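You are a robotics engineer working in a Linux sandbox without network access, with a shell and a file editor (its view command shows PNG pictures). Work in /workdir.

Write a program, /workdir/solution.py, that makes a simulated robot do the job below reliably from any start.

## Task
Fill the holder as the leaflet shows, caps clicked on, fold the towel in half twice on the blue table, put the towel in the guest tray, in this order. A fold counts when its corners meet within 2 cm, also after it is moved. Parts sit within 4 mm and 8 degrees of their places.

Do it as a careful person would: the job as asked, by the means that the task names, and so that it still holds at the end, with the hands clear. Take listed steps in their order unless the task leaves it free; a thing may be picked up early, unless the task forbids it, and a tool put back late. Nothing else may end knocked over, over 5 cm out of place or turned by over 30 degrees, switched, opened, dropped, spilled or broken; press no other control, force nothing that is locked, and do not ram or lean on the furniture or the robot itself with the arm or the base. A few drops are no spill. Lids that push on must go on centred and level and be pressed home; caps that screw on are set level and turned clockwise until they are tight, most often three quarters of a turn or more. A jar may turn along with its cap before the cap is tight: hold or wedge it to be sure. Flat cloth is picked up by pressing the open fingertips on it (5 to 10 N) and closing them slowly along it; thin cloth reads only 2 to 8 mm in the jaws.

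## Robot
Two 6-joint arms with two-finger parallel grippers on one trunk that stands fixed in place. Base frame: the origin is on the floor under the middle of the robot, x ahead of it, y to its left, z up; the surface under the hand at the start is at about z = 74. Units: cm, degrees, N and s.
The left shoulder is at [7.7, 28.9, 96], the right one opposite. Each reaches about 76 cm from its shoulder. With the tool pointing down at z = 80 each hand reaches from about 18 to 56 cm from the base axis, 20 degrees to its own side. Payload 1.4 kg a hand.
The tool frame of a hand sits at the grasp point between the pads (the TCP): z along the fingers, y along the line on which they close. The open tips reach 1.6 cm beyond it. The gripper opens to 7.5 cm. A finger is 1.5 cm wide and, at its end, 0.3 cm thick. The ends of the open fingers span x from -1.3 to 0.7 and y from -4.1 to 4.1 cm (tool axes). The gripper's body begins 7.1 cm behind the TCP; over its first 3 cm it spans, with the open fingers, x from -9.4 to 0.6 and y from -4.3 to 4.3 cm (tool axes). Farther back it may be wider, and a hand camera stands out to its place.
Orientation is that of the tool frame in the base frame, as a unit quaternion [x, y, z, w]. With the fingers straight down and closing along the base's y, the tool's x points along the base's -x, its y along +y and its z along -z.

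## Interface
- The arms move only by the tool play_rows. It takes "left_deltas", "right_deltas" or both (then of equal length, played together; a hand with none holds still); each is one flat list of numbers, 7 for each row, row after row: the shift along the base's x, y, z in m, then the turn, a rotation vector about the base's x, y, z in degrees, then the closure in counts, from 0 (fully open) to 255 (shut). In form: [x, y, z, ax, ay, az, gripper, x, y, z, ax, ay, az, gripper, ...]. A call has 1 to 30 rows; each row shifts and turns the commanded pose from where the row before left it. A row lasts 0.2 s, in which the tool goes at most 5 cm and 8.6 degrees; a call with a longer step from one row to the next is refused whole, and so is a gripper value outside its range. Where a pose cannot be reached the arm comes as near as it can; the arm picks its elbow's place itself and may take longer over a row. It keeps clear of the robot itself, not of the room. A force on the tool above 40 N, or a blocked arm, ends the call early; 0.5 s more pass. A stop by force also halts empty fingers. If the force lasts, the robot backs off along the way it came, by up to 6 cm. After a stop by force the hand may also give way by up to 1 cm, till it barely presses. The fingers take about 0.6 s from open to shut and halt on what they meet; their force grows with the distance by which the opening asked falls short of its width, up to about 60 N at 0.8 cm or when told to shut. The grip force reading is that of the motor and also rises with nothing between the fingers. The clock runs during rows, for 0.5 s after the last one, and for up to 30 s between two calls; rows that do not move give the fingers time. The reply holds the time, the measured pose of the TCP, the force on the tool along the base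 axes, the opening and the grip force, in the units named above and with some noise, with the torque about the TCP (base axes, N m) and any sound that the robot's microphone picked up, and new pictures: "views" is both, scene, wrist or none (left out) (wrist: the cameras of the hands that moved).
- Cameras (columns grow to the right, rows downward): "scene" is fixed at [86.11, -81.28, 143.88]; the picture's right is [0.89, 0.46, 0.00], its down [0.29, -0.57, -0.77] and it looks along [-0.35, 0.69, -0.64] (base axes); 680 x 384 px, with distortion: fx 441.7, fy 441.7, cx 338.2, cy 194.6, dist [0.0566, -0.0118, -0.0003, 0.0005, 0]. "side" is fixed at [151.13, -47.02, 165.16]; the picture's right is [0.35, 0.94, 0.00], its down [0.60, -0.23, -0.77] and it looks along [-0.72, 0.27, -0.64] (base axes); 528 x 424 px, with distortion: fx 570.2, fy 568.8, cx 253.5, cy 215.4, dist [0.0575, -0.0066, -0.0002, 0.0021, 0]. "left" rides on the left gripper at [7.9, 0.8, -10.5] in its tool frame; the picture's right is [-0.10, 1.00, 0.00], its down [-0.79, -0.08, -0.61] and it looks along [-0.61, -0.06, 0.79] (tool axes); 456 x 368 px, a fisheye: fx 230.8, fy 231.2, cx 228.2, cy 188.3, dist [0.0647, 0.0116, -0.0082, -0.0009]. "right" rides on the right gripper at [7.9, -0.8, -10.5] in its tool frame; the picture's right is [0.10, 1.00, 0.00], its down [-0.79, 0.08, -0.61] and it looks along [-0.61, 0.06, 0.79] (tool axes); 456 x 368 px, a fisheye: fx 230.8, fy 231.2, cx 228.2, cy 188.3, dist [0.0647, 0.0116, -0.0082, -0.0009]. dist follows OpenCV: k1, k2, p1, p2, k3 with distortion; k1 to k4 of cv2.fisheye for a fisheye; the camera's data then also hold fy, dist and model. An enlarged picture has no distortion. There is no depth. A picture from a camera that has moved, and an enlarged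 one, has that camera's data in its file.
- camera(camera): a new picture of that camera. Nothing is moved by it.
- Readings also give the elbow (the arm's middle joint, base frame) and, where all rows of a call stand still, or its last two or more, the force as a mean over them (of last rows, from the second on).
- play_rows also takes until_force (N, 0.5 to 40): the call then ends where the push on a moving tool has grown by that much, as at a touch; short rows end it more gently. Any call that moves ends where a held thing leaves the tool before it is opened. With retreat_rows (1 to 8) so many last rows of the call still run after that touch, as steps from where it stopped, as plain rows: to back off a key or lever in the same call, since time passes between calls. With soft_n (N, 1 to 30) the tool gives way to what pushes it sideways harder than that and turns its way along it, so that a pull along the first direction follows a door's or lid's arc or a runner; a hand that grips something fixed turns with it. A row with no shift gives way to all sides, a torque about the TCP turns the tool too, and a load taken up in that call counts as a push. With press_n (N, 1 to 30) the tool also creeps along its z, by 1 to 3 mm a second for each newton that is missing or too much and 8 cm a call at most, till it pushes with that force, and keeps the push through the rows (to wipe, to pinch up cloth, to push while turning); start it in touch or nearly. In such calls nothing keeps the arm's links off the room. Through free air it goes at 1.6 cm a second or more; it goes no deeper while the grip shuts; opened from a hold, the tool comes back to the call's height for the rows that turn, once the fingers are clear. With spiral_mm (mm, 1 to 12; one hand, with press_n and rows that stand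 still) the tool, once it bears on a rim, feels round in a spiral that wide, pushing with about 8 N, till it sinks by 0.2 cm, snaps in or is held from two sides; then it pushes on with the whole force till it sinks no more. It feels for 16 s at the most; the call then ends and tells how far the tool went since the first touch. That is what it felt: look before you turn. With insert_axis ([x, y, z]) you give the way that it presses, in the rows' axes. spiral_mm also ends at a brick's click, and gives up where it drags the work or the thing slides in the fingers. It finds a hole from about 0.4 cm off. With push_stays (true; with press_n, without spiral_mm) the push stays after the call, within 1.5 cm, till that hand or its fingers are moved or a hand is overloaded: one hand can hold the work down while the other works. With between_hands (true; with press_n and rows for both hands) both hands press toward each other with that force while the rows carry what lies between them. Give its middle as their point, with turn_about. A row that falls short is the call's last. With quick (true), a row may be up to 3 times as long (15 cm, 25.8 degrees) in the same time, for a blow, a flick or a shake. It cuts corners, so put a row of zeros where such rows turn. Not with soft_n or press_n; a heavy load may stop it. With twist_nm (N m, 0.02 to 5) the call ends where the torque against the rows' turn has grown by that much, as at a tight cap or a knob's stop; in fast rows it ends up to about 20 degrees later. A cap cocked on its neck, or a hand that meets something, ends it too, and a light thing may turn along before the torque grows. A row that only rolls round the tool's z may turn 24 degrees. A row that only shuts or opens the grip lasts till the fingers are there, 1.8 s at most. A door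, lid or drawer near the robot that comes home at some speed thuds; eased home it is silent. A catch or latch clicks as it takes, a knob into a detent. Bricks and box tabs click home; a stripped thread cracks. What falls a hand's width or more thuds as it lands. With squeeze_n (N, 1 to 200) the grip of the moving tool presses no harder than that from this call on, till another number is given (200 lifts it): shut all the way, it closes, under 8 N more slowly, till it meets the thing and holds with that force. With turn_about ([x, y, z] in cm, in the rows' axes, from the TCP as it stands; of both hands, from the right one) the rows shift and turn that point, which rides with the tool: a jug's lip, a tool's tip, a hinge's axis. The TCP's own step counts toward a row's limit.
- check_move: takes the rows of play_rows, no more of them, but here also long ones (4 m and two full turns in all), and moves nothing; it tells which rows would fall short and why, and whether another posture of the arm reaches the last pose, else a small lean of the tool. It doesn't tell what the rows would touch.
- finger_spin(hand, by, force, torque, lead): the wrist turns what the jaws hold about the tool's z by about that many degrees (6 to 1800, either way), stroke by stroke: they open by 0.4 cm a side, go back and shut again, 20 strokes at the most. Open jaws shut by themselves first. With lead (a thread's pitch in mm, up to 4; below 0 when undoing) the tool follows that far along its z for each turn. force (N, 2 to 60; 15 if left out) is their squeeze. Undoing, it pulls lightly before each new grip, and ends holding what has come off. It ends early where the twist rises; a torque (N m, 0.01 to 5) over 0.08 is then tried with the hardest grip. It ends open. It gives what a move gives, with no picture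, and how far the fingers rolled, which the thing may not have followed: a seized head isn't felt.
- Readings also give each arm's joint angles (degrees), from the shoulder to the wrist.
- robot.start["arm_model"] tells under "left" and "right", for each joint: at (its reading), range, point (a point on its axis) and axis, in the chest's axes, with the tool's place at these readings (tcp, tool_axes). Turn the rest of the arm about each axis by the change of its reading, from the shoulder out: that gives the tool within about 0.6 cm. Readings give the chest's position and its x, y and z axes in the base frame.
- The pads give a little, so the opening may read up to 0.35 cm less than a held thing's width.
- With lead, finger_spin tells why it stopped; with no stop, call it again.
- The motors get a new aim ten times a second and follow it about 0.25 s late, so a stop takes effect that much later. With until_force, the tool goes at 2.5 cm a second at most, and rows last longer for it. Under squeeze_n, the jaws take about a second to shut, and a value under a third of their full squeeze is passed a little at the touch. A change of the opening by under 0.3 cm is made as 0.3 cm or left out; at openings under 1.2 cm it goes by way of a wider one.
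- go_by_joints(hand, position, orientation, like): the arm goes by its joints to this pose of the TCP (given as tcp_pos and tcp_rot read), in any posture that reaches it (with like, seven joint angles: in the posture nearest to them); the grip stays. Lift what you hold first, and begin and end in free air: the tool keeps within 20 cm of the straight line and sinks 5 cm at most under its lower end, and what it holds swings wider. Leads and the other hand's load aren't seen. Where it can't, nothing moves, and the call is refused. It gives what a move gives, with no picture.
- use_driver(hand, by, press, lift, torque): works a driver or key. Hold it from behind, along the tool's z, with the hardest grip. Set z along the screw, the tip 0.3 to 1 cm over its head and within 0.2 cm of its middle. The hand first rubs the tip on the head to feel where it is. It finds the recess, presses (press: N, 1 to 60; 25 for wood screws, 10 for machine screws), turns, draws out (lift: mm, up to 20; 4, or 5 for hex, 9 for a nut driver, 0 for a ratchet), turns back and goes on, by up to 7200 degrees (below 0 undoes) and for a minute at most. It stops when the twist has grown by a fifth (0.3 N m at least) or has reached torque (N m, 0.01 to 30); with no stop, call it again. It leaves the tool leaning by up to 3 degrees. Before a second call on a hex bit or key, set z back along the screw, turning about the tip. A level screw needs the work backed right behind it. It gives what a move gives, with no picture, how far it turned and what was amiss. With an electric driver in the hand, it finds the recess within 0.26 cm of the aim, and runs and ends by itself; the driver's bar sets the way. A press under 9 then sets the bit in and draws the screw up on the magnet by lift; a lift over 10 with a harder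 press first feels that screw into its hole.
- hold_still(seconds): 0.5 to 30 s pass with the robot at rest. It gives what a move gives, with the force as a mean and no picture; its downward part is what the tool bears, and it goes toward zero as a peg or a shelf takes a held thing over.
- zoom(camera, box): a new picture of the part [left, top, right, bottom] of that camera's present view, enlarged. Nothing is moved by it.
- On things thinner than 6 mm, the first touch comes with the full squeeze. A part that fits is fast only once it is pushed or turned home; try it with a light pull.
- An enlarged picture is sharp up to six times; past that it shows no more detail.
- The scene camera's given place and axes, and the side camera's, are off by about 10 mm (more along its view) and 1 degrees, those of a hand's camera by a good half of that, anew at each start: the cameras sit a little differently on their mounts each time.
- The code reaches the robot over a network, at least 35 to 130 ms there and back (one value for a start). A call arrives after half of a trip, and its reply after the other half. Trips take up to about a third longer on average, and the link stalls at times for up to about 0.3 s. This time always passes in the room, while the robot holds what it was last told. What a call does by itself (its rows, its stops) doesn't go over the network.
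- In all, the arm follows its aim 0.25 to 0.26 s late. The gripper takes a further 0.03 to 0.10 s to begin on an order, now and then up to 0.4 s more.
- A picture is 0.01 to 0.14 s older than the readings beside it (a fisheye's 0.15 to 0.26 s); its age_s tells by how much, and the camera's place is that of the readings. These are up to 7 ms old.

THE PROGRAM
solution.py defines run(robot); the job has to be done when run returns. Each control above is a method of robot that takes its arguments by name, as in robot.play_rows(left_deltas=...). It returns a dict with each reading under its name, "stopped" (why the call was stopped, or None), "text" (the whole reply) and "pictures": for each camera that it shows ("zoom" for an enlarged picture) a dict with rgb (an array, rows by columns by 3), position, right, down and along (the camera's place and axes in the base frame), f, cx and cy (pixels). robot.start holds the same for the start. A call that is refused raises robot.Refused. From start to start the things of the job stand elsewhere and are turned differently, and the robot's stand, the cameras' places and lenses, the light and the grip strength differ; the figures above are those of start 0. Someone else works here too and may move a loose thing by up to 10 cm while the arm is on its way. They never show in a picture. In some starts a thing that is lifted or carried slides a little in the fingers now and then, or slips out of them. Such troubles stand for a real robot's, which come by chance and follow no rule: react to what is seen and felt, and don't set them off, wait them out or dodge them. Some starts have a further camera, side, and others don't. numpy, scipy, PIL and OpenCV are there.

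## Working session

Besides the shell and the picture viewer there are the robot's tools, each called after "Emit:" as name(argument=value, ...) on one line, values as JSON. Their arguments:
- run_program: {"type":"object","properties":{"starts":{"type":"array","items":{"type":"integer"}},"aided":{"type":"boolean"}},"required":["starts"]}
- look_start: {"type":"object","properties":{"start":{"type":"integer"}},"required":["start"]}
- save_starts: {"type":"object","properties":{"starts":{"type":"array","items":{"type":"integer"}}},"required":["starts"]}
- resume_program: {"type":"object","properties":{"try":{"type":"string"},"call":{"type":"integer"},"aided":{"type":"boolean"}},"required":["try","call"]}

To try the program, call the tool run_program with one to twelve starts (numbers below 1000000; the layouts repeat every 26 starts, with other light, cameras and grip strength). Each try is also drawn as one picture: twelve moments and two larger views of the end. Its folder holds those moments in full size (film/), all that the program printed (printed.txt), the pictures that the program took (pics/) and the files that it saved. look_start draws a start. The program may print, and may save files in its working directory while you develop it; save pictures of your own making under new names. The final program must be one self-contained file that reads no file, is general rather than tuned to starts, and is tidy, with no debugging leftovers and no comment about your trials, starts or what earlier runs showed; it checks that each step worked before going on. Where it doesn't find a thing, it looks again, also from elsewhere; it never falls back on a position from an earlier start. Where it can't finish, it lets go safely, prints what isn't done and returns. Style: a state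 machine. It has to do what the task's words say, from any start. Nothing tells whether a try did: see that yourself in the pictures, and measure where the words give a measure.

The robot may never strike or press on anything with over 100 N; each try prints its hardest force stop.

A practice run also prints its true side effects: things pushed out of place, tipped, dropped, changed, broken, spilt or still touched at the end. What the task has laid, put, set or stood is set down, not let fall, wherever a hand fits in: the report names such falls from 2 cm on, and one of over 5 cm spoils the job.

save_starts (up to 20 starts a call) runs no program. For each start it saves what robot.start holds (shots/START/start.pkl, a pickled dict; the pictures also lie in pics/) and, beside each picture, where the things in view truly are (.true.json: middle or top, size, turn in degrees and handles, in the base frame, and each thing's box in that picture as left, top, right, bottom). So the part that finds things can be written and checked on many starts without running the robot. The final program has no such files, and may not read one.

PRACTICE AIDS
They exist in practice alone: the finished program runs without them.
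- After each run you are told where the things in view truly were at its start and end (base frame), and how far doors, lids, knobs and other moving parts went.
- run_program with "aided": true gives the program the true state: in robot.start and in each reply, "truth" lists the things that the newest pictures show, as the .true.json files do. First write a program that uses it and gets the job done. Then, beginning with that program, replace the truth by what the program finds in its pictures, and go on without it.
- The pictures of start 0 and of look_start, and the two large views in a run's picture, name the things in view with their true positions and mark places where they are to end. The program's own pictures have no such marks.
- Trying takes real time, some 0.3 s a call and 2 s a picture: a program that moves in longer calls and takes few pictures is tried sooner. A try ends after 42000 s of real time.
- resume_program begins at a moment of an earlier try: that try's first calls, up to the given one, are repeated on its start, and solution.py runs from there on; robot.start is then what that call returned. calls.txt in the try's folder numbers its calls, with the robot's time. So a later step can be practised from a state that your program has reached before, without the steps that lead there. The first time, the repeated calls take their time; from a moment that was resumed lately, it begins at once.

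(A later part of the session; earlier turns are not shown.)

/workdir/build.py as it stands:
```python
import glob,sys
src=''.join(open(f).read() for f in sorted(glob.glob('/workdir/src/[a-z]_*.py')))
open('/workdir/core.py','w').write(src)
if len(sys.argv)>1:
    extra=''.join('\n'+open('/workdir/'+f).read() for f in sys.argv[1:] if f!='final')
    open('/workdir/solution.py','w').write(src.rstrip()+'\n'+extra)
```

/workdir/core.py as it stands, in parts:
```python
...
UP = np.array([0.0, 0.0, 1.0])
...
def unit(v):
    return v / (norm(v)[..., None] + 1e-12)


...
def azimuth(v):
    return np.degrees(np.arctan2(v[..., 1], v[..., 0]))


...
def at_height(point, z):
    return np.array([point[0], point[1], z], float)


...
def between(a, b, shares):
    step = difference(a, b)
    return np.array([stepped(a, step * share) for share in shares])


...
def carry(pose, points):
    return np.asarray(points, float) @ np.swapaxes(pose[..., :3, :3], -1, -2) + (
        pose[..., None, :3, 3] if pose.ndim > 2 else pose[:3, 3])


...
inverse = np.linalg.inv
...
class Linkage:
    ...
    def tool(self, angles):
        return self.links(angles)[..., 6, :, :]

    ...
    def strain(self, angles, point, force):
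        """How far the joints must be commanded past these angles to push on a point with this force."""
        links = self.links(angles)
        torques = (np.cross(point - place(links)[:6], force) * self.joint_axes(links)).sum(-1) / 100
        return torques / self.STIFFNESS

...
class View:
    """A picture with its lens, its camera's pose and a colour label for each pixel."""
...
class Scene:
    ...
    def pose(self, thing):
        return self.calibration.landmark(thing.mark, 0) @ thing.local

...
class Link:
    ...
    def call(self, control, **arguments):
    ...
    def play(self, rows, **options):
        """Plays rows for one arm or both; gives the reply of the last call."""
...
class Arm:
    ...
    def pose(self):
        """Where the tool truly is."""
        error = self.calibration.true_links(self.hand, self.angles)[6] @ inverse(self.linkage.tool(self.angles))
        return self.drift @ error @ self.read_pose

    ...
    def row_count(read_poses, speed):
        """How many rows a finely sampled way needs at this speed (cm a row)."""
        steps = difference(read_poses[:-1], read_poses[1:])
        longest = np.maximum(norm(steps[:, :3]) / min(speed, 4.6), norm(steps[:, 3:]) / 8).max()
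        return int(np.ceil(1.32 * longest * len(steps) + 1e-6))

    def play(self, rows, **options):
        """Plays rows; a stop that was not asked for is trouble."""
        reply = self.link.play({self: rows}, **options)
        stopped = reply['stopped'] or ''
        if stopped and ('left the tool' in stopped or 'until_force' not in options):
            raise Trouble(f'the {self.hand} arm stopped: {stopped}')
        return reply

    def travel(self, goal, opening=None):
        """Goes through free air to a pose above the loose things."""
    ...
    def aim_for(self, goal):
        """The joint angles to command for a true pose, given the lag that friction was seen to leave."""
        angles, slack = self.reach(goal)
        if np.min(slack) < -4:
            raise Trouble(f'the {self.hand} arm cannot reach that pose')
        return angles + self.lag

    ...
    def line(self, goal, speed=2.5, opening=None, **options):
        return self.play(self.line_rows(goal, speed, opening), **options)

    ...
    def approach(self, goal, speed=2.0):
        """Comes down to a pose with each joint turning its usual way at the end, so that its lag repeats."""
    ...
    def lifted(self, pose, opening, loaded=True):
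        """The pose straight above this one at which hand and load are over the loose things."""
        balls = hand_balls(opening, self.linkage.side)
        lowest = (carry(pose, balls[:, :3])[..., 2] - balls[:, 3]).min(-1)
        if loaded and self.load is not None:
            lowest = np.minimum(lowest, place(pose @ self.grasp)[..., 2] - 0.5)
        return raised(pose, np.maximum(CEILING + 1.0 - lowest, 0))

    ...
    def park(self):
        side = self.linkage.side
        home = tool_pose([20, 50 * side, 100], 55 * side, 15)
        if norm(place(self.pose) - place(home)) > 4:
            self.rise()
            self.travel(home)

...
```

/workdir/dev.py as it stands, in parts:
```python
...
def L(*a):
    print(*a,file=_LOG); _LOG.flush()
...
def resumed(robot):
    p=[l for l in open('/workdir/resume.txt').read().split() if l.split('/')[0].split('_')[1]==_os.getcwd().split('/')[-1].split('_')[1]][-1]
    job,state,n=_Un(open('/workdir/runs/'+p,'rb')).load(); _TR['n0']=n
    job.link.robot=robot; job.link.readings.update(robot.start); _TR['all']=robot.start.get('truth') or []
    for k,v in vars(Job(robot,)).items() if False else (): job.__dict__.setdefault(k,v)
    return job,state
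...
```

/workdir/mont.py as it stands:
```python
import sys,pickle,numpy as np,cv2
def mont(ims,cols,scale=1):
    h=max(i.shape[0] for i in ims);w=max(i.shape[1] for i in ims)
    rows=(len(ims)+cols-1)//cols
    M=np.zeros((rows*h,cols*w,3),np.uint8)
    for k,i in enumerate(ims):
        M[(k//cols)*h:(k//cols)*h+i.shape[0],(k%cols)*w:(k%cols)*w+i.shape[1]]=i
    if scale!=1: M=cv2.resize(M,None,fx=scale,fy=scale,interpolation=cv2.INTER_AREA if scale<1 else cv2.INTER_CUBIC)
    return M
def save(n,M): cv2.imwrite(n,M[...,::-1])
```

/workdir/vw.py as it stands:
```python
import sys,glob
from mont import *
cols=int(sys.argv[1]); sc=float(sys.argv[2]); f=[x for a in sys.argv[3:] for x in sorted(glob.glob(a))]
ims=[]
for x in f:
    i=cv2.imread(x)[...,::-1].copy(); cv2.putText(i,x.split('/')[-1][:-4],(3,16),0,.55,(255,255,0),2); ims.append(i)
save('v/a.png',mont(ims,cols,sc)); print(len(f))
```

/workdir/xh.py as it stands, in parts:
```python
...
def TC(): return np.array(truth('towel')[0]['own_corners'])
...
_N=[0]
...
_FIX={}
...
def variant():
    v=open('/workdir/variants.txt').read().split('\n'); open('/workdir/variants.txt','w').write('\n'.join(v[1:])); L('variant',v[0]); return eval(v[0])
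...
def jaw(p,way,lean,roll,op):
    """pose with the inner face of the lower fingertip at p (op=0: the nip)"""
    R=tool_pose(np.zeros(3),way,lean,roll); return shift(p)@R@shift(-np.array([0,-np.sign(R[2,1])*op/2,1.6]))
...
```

```bash
cd /workdir && ./lg 040 200 | grep -v "^ \[" ; python vw.py 4 1 'runs/040_start29/o*' 'runs/040_start29/my/*left*'
```

```text
370 t608 pinch>line 3  l [45.32  5.76 76.51] F[-0.5  1.5  2.1] gap 6.99/0.1 
371 t609 pinch>grip 3 P10 l [45.33  5.72 76.39] F[-0.2  1.5  3.6] gap 6.99/0.0 
372 t612 pinch 8 P10 l [45.93  5.14 76.25] F[-1.2  1.1 10.6] gap 0.75/50.6 
373 t613 pinch 2  l [45.93  5.14 76.25] F[-1.8  0.8  9.8] gap 0.75/49.9 
held True
  # shut [[40.0, 20.7, 75.3], [38.5, -11.6, 75.2], [37.5, -10.8, 74.4], [40.6, 22.1, 74.5]] open 0.45 top 77.7 d [32.3, 1.5, 33.0, 1.7, 31.6, 33.8]
    slack left [23. 24. 21. 14.]
376 t616 sweep 11  l [36.98  6.13 95.53] F[ 1.   0.4 -0.5] gap 0.69/47.4 
  # up [[30.2, 9.7, 79.5], [31.4, 6.0, 75.9], [30.9, 6.3, 74.3], [31.7, 8.2, 76.4]] open 0.08 top 96.6 d [5.3, 1.7, 2.9, 3.8, 6.3, 2.3]
  ## up along [ 2.1 -1.5 -1.3  0.7] across [ 1.1 -0.5  0.  -0.6] z [79.5 75.9 74.3 76.4] spread 3.9
90 [ 6.85  9.59 20.47 34.21 35.46 36.18 21.32 11.58  6.64]
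-90 [ 7.83 10.59 21.54 31.73 32.04 32.5  19.55  9.62  1.84]
    slack left [7.]
379 t620 sweep 12  l [51.35 -0.09 95.74] F[ 1.5 -1.3  0.4] gap 0.66/46.2 
    slack left [10. 20. 34. 35.]
380 t622 sweep 9  l [43.4   5.49 88.  ] F[ 1.4 -0.2  0.7] gap 0.66/46.0 
  # touch [[41.8, -4.4, 74.3], [46.7, -7.2, 76.5], [48.1, -7.7, 74.3], [46.2, -5.9, 74.3]] open 0.18 top 88.6 d [6.1, 2.7, 2.6, 4.6, 7.1, 2.6]
    slack left [36. 21. 12.  7.]
  # laid [[40.0, -2.7, 74.3], [44.6, -4.8, 75.6], [46.6, -5.9, 74.3], [44.4, -4.0, 74.3]] open 0.29 top 77.0 d [5.2, 2.6, 2.9, 4.6, 7.3, 1.5]
  ## laid along [-4.1  0.8  3.1  0.2] across [-0.9  0.   0.3  0.6] z [74.3 75.6 74.3 74.3] spread 7.3
385 t628 slip_out>line 6  l [33.79 12.15 77.2 ] F[-3.9  5.5  6.9] gap 3.42/0.0 
  # open [[40.0, -2.7, 74.3], [44.6, -4.9, 75.6], [46.6, -6.0, 74.3], [44.4, -4.0, 74.3]] open 0.29 top 76.9 d [5.3, 2.6, 3.0, 4.6, 7.4, 1.6]
  # out [[40.0, -2.7, 74.3], [44.6, -4.9, 75.6], [46.6, -6.0, 74.3], [44.4, -4.0, 74.3]] open 0.29 top 76.9 d [5.3, 2.6, 3.0, 4.6, 7.4, 1.6]
  # free [[40.0, -2.7, 74.3], [44.6, -4.9, 75.6], [46.6, -6.0, 74.3], [44.4, -4.0, 74.3]] open 0.3 top 76.9 d [5.3, 2.6, 3.0, 4.6, 7.4, 1.6]
  ## free along [-4.2  0.9  3.1  0.2] across [-0.8 -0.   0.2  0.6] z [74.3 75.6 74.3 74.3] spread 7.4
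== fold2 call 388 real 94
7
```

View /workdir/v/a.png

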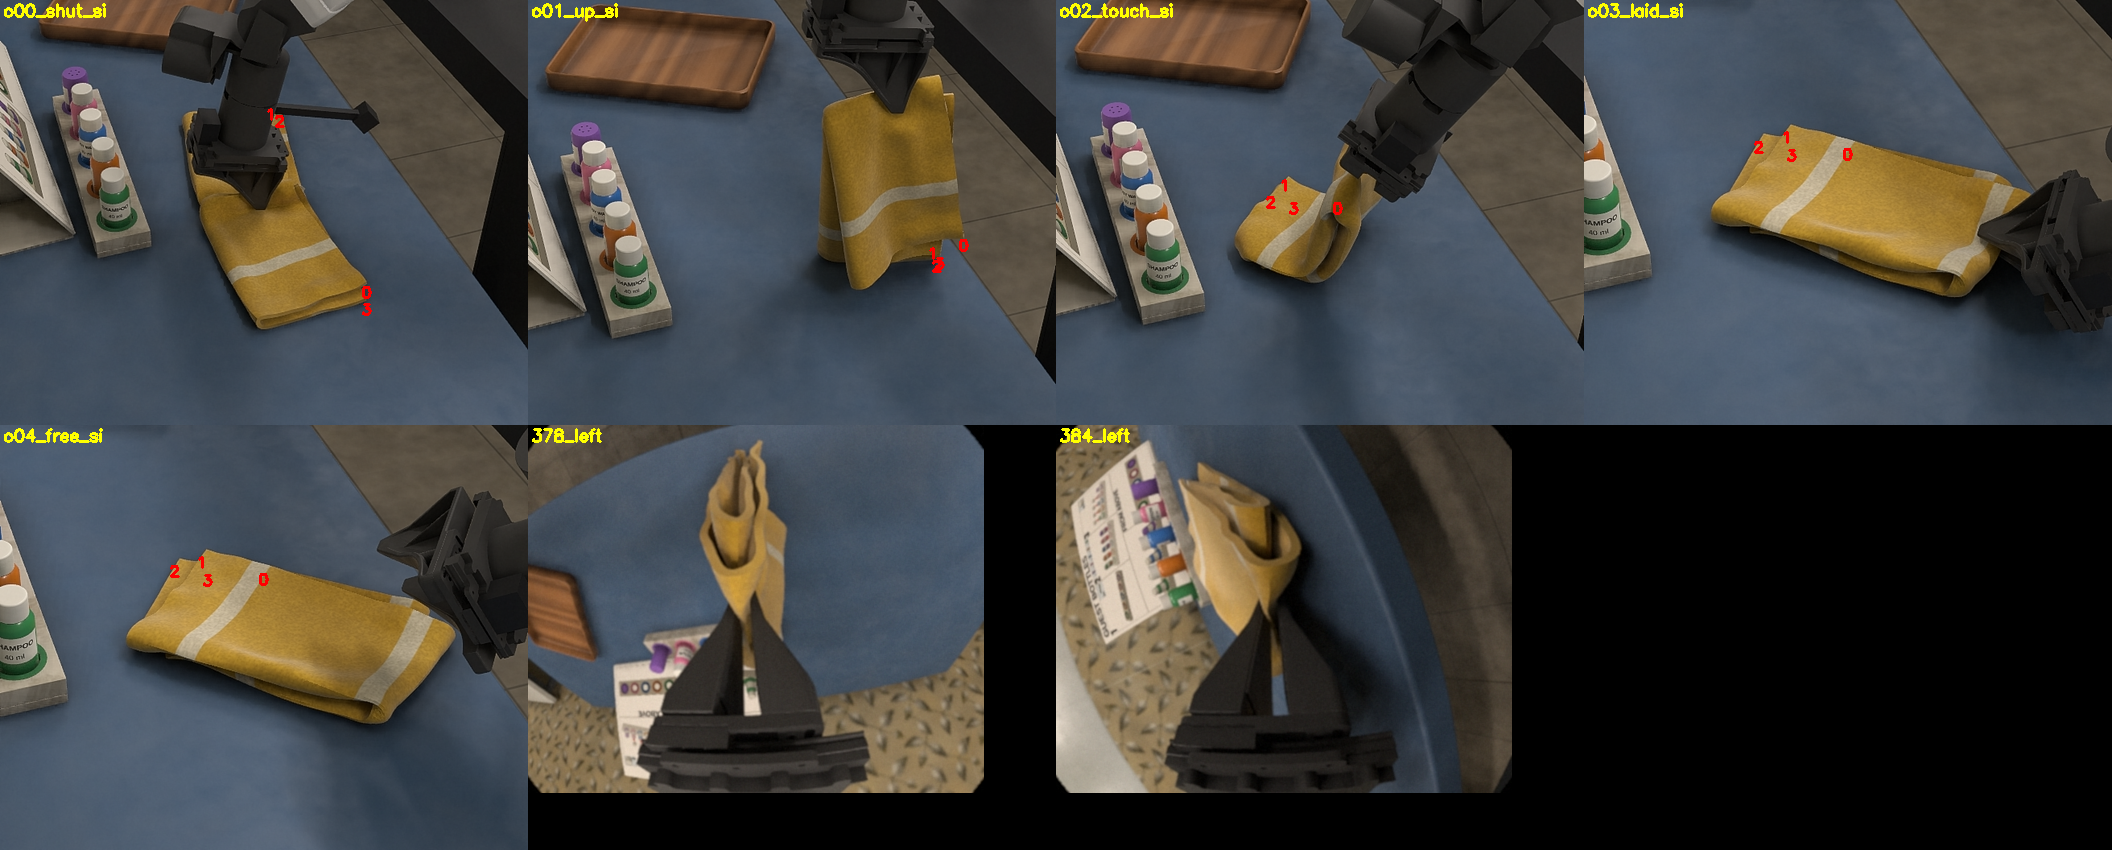

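```bash
cd /workdir && grep -h "variant\|# up" runs/03[1-5]_*/log.txt | cut -c1-200; cat >> xh.py <<'E'
def bear(arm,pose,point,F):
    a=arm.aim_for(pose); return arm.linkage.tool(a+F*arm.linkage.strain(a,carry(arm.linkage.tool(a)@inverse(pose),point),-UP))
def go(arm,reads,speed,closure=None,**k):
    keys=[arm.command]+list(reads)
    P=np.concatenate([[keys[0]]]+[between(a,b,np.linspace(0,1,1+max(1,int(np.ceil(arm.row_count(np.array([a,b]),speed)/1.32)))))[1:] for a,b in zip(keys[:-1],keys[1:])])
    rows=arm.rows(P)
    if closure is not None: rows[:,6]=np.linspace(arm.closure,255*(1-closure/7.5),len(rows)+1)[1:]
    return arm.link.play({arm:rows},**k)
def zoomtip(job,arm,tag,r=6):
    v=View(job.link.call('camera',camera=arm.hand)['pictures'][arm.hand]) if arm.hand not in _FIX else _FIX[arm.hand]; _FIX[arm.hand]=v
    z=job.link.call('zoom',camera=arm.hand,box=[128,90,328,240])['pictures']['zoom']
    cv2.imwrite('z%02d_%s.png'%(_N[0],tag),z['rgb'][...,::-1]); _N[0]+=1
E
cat > x1.py <<'E'
def main(robot):
    job,state=resumed(robot); sc=job.scene; Lf,Rt=job.arms
    Lf.park(); arm=Rt; op=4; roll=-90
    for lean,F,speed in variant():
        c=TC(); e=unit((c[3]-c[2])*(1,1,0)); n=np.cross(e,UP); h=azimuth(e); p=at_height(c[2]+4.5*n,74.3); P=lambda d,z=0,o=op:jaw(p+d*e+z*UP,h,lean,roll,o)
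        L('TRIAL',lean,F,speed); 
        if arm.pose[2,3]>80: arm.travel(arm.lifted(P(-2),op),op)
        arm.line(P(-2,1.5),opening=op); arm.approach(P(-2,0.8)); go(arm,[bear(arm,P(-1.5),p,F)],0.5)
        L('  tip',carry(arm.pose,[0,-np.sign(arm.pose[2,1])*op/2,1.6])-p)
        go(arm,[bear(arm,P(3.5),p,F)],speed); L('  in',(TC()-c)[1:3].tolist(),carry(arm.pose,[0,-np.sign(arm.pose[2,1])*op/2,1.6])-p); zoomtip(job,arm,'in%d_%d_%g'%(lean,F,speed))
        go(arm,[bear(arm,P(3.5,0.1*k,op*(1-k/4)),p,F*(1-k/4)) for k in range(1,5)],1,0,squeeze_n=200); go(arm,[arm.command]*2,1)
        arm.line(P(3.5,2.5,0)); L('  up',(TC()-c)[1:3].round(1).tolist(),arm.gap); zoomtip(job,arm,'up')
        arm.line(P(3,0.5,0)); arm.line(P(3,0.3,2.5),0.4,opening=2.5); arm.line(P(-2,0.4,2.5),1); L('  out',(TC()-c)[1:3].round(1).tolist())
E
echo "[(68,3,.6),(68,3,4),(55,3,.6),(75,3,.6),(68,7,.6),(45,3,.6)]" > variants.txt; python build.py dev.py xh.py x1.py
```

```text
variant (2.5,3.5,45)
  # up [[40.9, 24.0, 75.6], [41.9, -8.4, 81.2], [40.9, -13.3, 74.5], [41.9, 26.3, 74.5]] open 0.48 top 83.2 d [32.9, 8.4, 39.6, 2.7, 37.3, 35.3]
variant (1.0,5,45)
  # up [[40.4, 22.3, 75.6], [42.4, -9.6, 84.1], [40.6, -15.3, 74.6], [41.3, 24.4, 74.5]] open 0.48 top 84.5 d [33.1, 11.2, 39.7, 2.5, 37.6, 35.3]
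variant ("p",4,6,12)
  # up [[40.7, 23.0, 75.6], [42.5, -11.5, 75.0], [41.3, -10.5, 74.4], [41.6, 25.2, 74.5]] open 0.48 top 78.0 d [34.6, 1.7, 35.7, 2.6, 33.5, 36.7]
variant ("p",2.5,7,12)
  # up [[40.4, 22.0, 75.6], [42.8, -12.3, 76.8], [43.0, -12.1, 75.2], [41.4, 24.2, 74.5]] open 0.46 top 78.2 d [34.4, 1.6, 36.3, 2.7, 34.2, 36.6]
variant ("s",3,4,60)
  # up [[40.5, 23.3, 80.4], [42.2, -13.0, 75.0], [41.3, -12.8, 74.4], [43.0, 25.1, 78.0]] open 0.49 top 80.4 d [36.7, 1.1, 38.1, 3.9, 36.6, 38.2]
```

Emit:
resume_program(try="037_start29", call=366, aided=true)

```text
start 29: the program ran to its end; ended at 696 s after 76 calls; force stops 0; side effects: guest towel is still touched; picture: runs/041_start29/film.png
truly, at the start (base frame, cm): mini shampoo bottle middle [51.7, 18.0, 77.6], turned 176.0 degrees; mini hair oil bottle middle [76.4, 18.5, 77.6], turned 27.0 degrees; mini body wash bottle middle [32.2, 11.8, 77.6], turned 161.0 degrees; mini lotion bottle middle [62.8, 14.0, 77.6], turned -108.0 degrees; talc shaker middle [52.3, 7.5, 77.3], turned 70.0 degrees; bottle cap middle [45.7, 26.6, 74.8], turned -64.0 degrees; bottle cap middle [54.1, 23.5, 74.8], turned 90.0 degrees; bottle cap middle [52.6, 38.8, 74.8], turned -158.0 degrees; bottle cap middle [46.7, 10.9, 74.8], turned 67.0 degrees; towel middle [46.9, -14.5, 76.3], its own corners [[43.2, -5.2, 74.3], [43.0, -18.4, 74.3], [44.2, -27.9, 74.3], [49.9, -3.7, 74.3]], 26% lying open; blue table top [64.0, -7.0, 74.0], turned -90.0 degrees; tray top [48.1, -42.3, 74.5], turned -119.0 degrees; guest tray middle [48.1, -42.3, 75.4], turned -119.0 degrees; bottle holder middle [62.5, -7.0, 75.2], turned -90.0 degrees
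truly, at the end (base frame, cm): mini shampoo bottle middle [62.5, 4.3, 78.4], turned 166.0 degrees; mini hair oil bottle middle [62.4, -1.3, 78.4], turned 36.0 degrees; mini body wash bottle middle [62.6, -7.1, 78.4], turned 132.0 degrees; mini lotion bottle middle [62.6, -12.6, 78.4], turned -145.0 degrees; talc shaker middle [62.6, -18.2, 78.1], turned 58.0 degrees; bottle cap middle [62.6, -7.1, 81.9], turned -93.0 degrees; bottle cap middle [62.4, -1.3, 81.9], turned 69.0 degrees; bottle cap middle [62.5, 4.3, 81.9], turned 166.0 degrees; bottle cap middle [62.6, -12.6, 81.9], turned 39.0 degrees; towel middle [44.1, 2.8, 75.2], its own corners [[39.8, 21.5, 75.2], [37.4, -10.3, 74.8], [37.2, -5.7, 75.1], [40.6, 22.5, 74.4]], 44% lying open; blue table top [64.0, -7.0, 74.0], turned -90.0 degrees; tray top [48.1, -42.3, 74.5], turned -119.0 degrees; bottle holder middle [62.5, -7.0, 75.2], turned -90.0 degrees; guest tray middle [48.1, -42.3, 75.4], turned -119.0 degrees; leaflet middle [78.0, -17.2, 87.3], turned -87.0 degrees
```

```bash
cd /workdir && grep "TRIAL\|^  tip\|^  in\|^  up\|^  out\|Troub" runs/041_*/log.txt | sed 's/\([0-9]\.[0-9][0-9]\)[0-9]*/\1/g' ; python vw.py 4 1 'runs/041_start29/z*'
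```

```text
TRIAL 68 3 0.6
  tip [-0.2  -1.94 -0.4 ]
  in [[0.29, 2.19, 0.0], [0.89, 2.09, -0.10]] [ 0.87  3.   -0.39]
  up [[0.2, 2.7, 0.9], [0.9, 1.6, 0.8]] 0.45
  out [[-0.3, 0.8, -0.9], [0.1, 1.5, -0.1]]
TRIAL 68 3 4
  tip [-0.16 -1.95 -0.43]
  in [[1.0, 3.0, 0.0], [0.60, 2.09, 0.0]] [ 0.59  2.78 -0.43]
  up [[0.9, 3.7, 0.9], [0.1, 2.8, 0.8]] 0.63
  out [[0.2, 1.8, 0.1], [-0.4, 2.5, 0.0]]
TRIAL 55 3 0.6
  tip [-0.36 -2.08 -0.42]
  in [[0.60, 3.3, -0.10], [0.29, 2.40, 0.0]] [ 0.38  2.86 -0.34]
  up [[0.4, 4.2, 1.2], [0.5, 2.8, 0.9]] 0.96
  out [[-0.6, -0.5, -0.1], [-0.6, -1.4, 0.0]]
TRIAL 75 3 0.6
  tip [ 0.02 -1.73 -0.34]
  in [[1.0, 2.90, 0.29], [1.10, 1.70, 0.0]] [ 0.87  3.19 -0.3 ]
  up [[0.4, 3.4, 1.2], [0.6, 3.2, 0.7]] 0.96
  out [[-0.6, -2.0, 0.6], [0.1, 1.3, 0.0]]
TRIAL 68 7 0.6
  tip [-0.32 -2.14 -0.62]
  in [[1.5, 3.69, -0.70], [0.89, 2.0, 0.0]] [ 1.45  1.62 -0.56]
  up [[1.4, 5.1, 0.1], [0.6, 2.9, 0.0]] 0.87
  out [[-0.4, 0.4, 0.1], [0.1, 2.2, 0.0]]
TRIAL 45 3 0.6
  tip [-0.47 -2.04 -0.44]
  in [[2.20, 5.69, -0.5], [1.0, 3.0, 1.29]] [ 0.86  2.09 -0.43]
  up [[2.0, 6.7, 0.9], [0.8, 3.7, 0.6]] 0.96
  out [[0.4, 2.4, -0.2], [0.4, 0.6, 0.8]]
12
```

View /workdir/v/a.png

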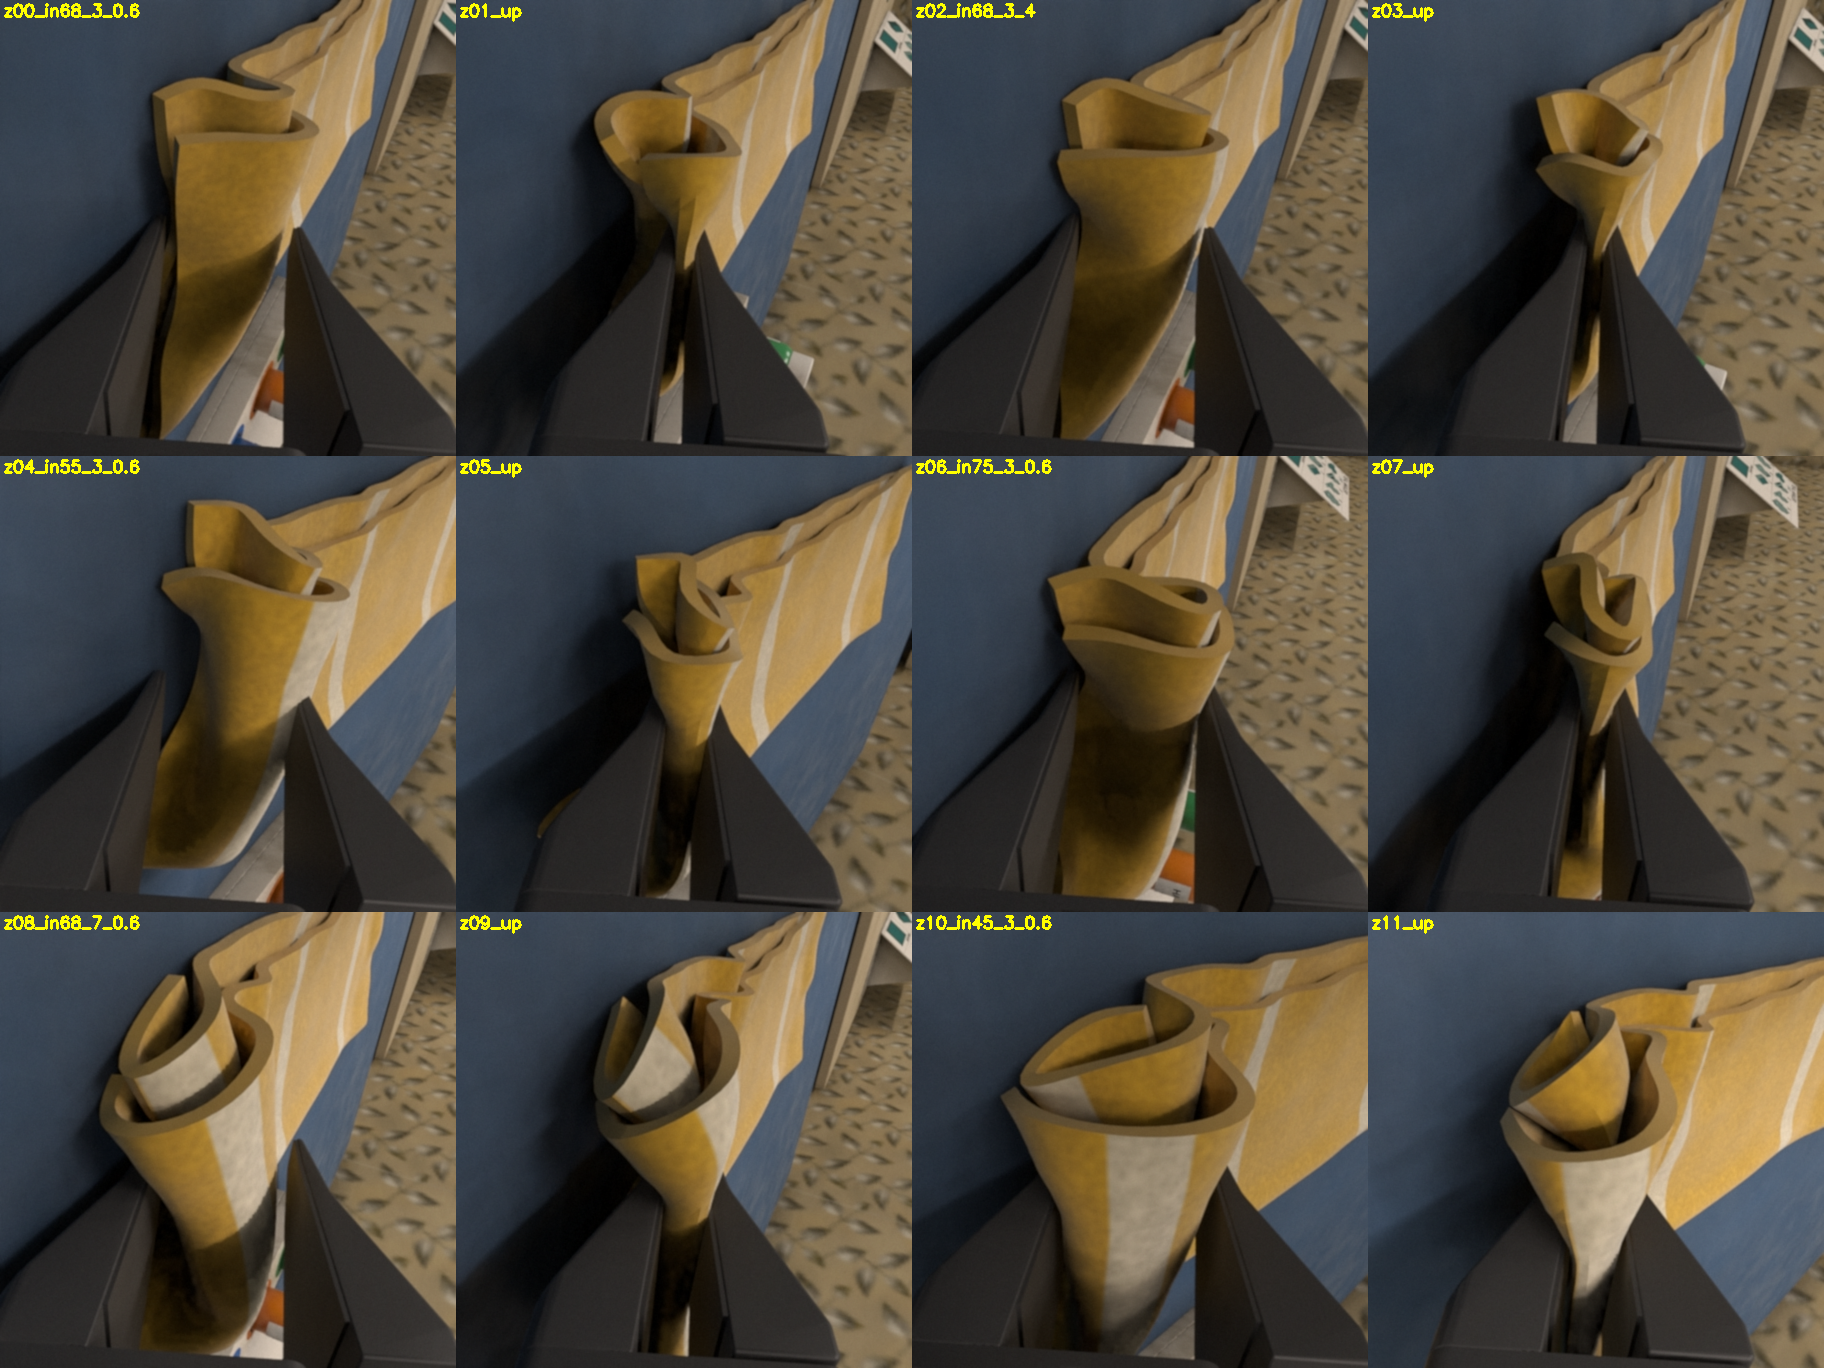

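```bash
cd /workdir && ls && wc -l src/*.py dev.py xh.py
```

```text
__pycache__
base.py
build.py
cal1.py
cal2.py
cal_obs.pkl
colstat.py
core.py
dev.py
e1.py
ed.py
f1.py
f2.py
hdr.py
lay.py
lg
map.py
mock.py
mont.py
p1.py
p2.py
p3.py
p4.py
p5.py
p6.py
pics
q1.py
resume.txt
rp.py
runs
s1.py
s10.py
s11.py
s12.py
s13.py
s14.py
s15.py
s16.py
s17.py
s18.py
s19.py
s2.py
s20.py
s21.py
s22.py
s23.py
s24.py
s3.py
s4.py
s5.py
s6.py
s7.py
s8.py
s9.py
see.py
shots
solution.py
src
src_016
start0
t1.py
t2.py
tb.py
tb2.py
tb3.py
tw.py
v
variants.txt
vw.py
x1.py
xh.py
   196 src/a_geometry.py
   418 src/b_vision.py
   171 src/c_calibration.py
   436 src/d_scene.py
   295 src/e_arm.py
   315 src/f_holder.py
    89 src/g_towel.py
   124 src/h_job.py
    70 dev.py
   127 xh.py
  2241 total
```

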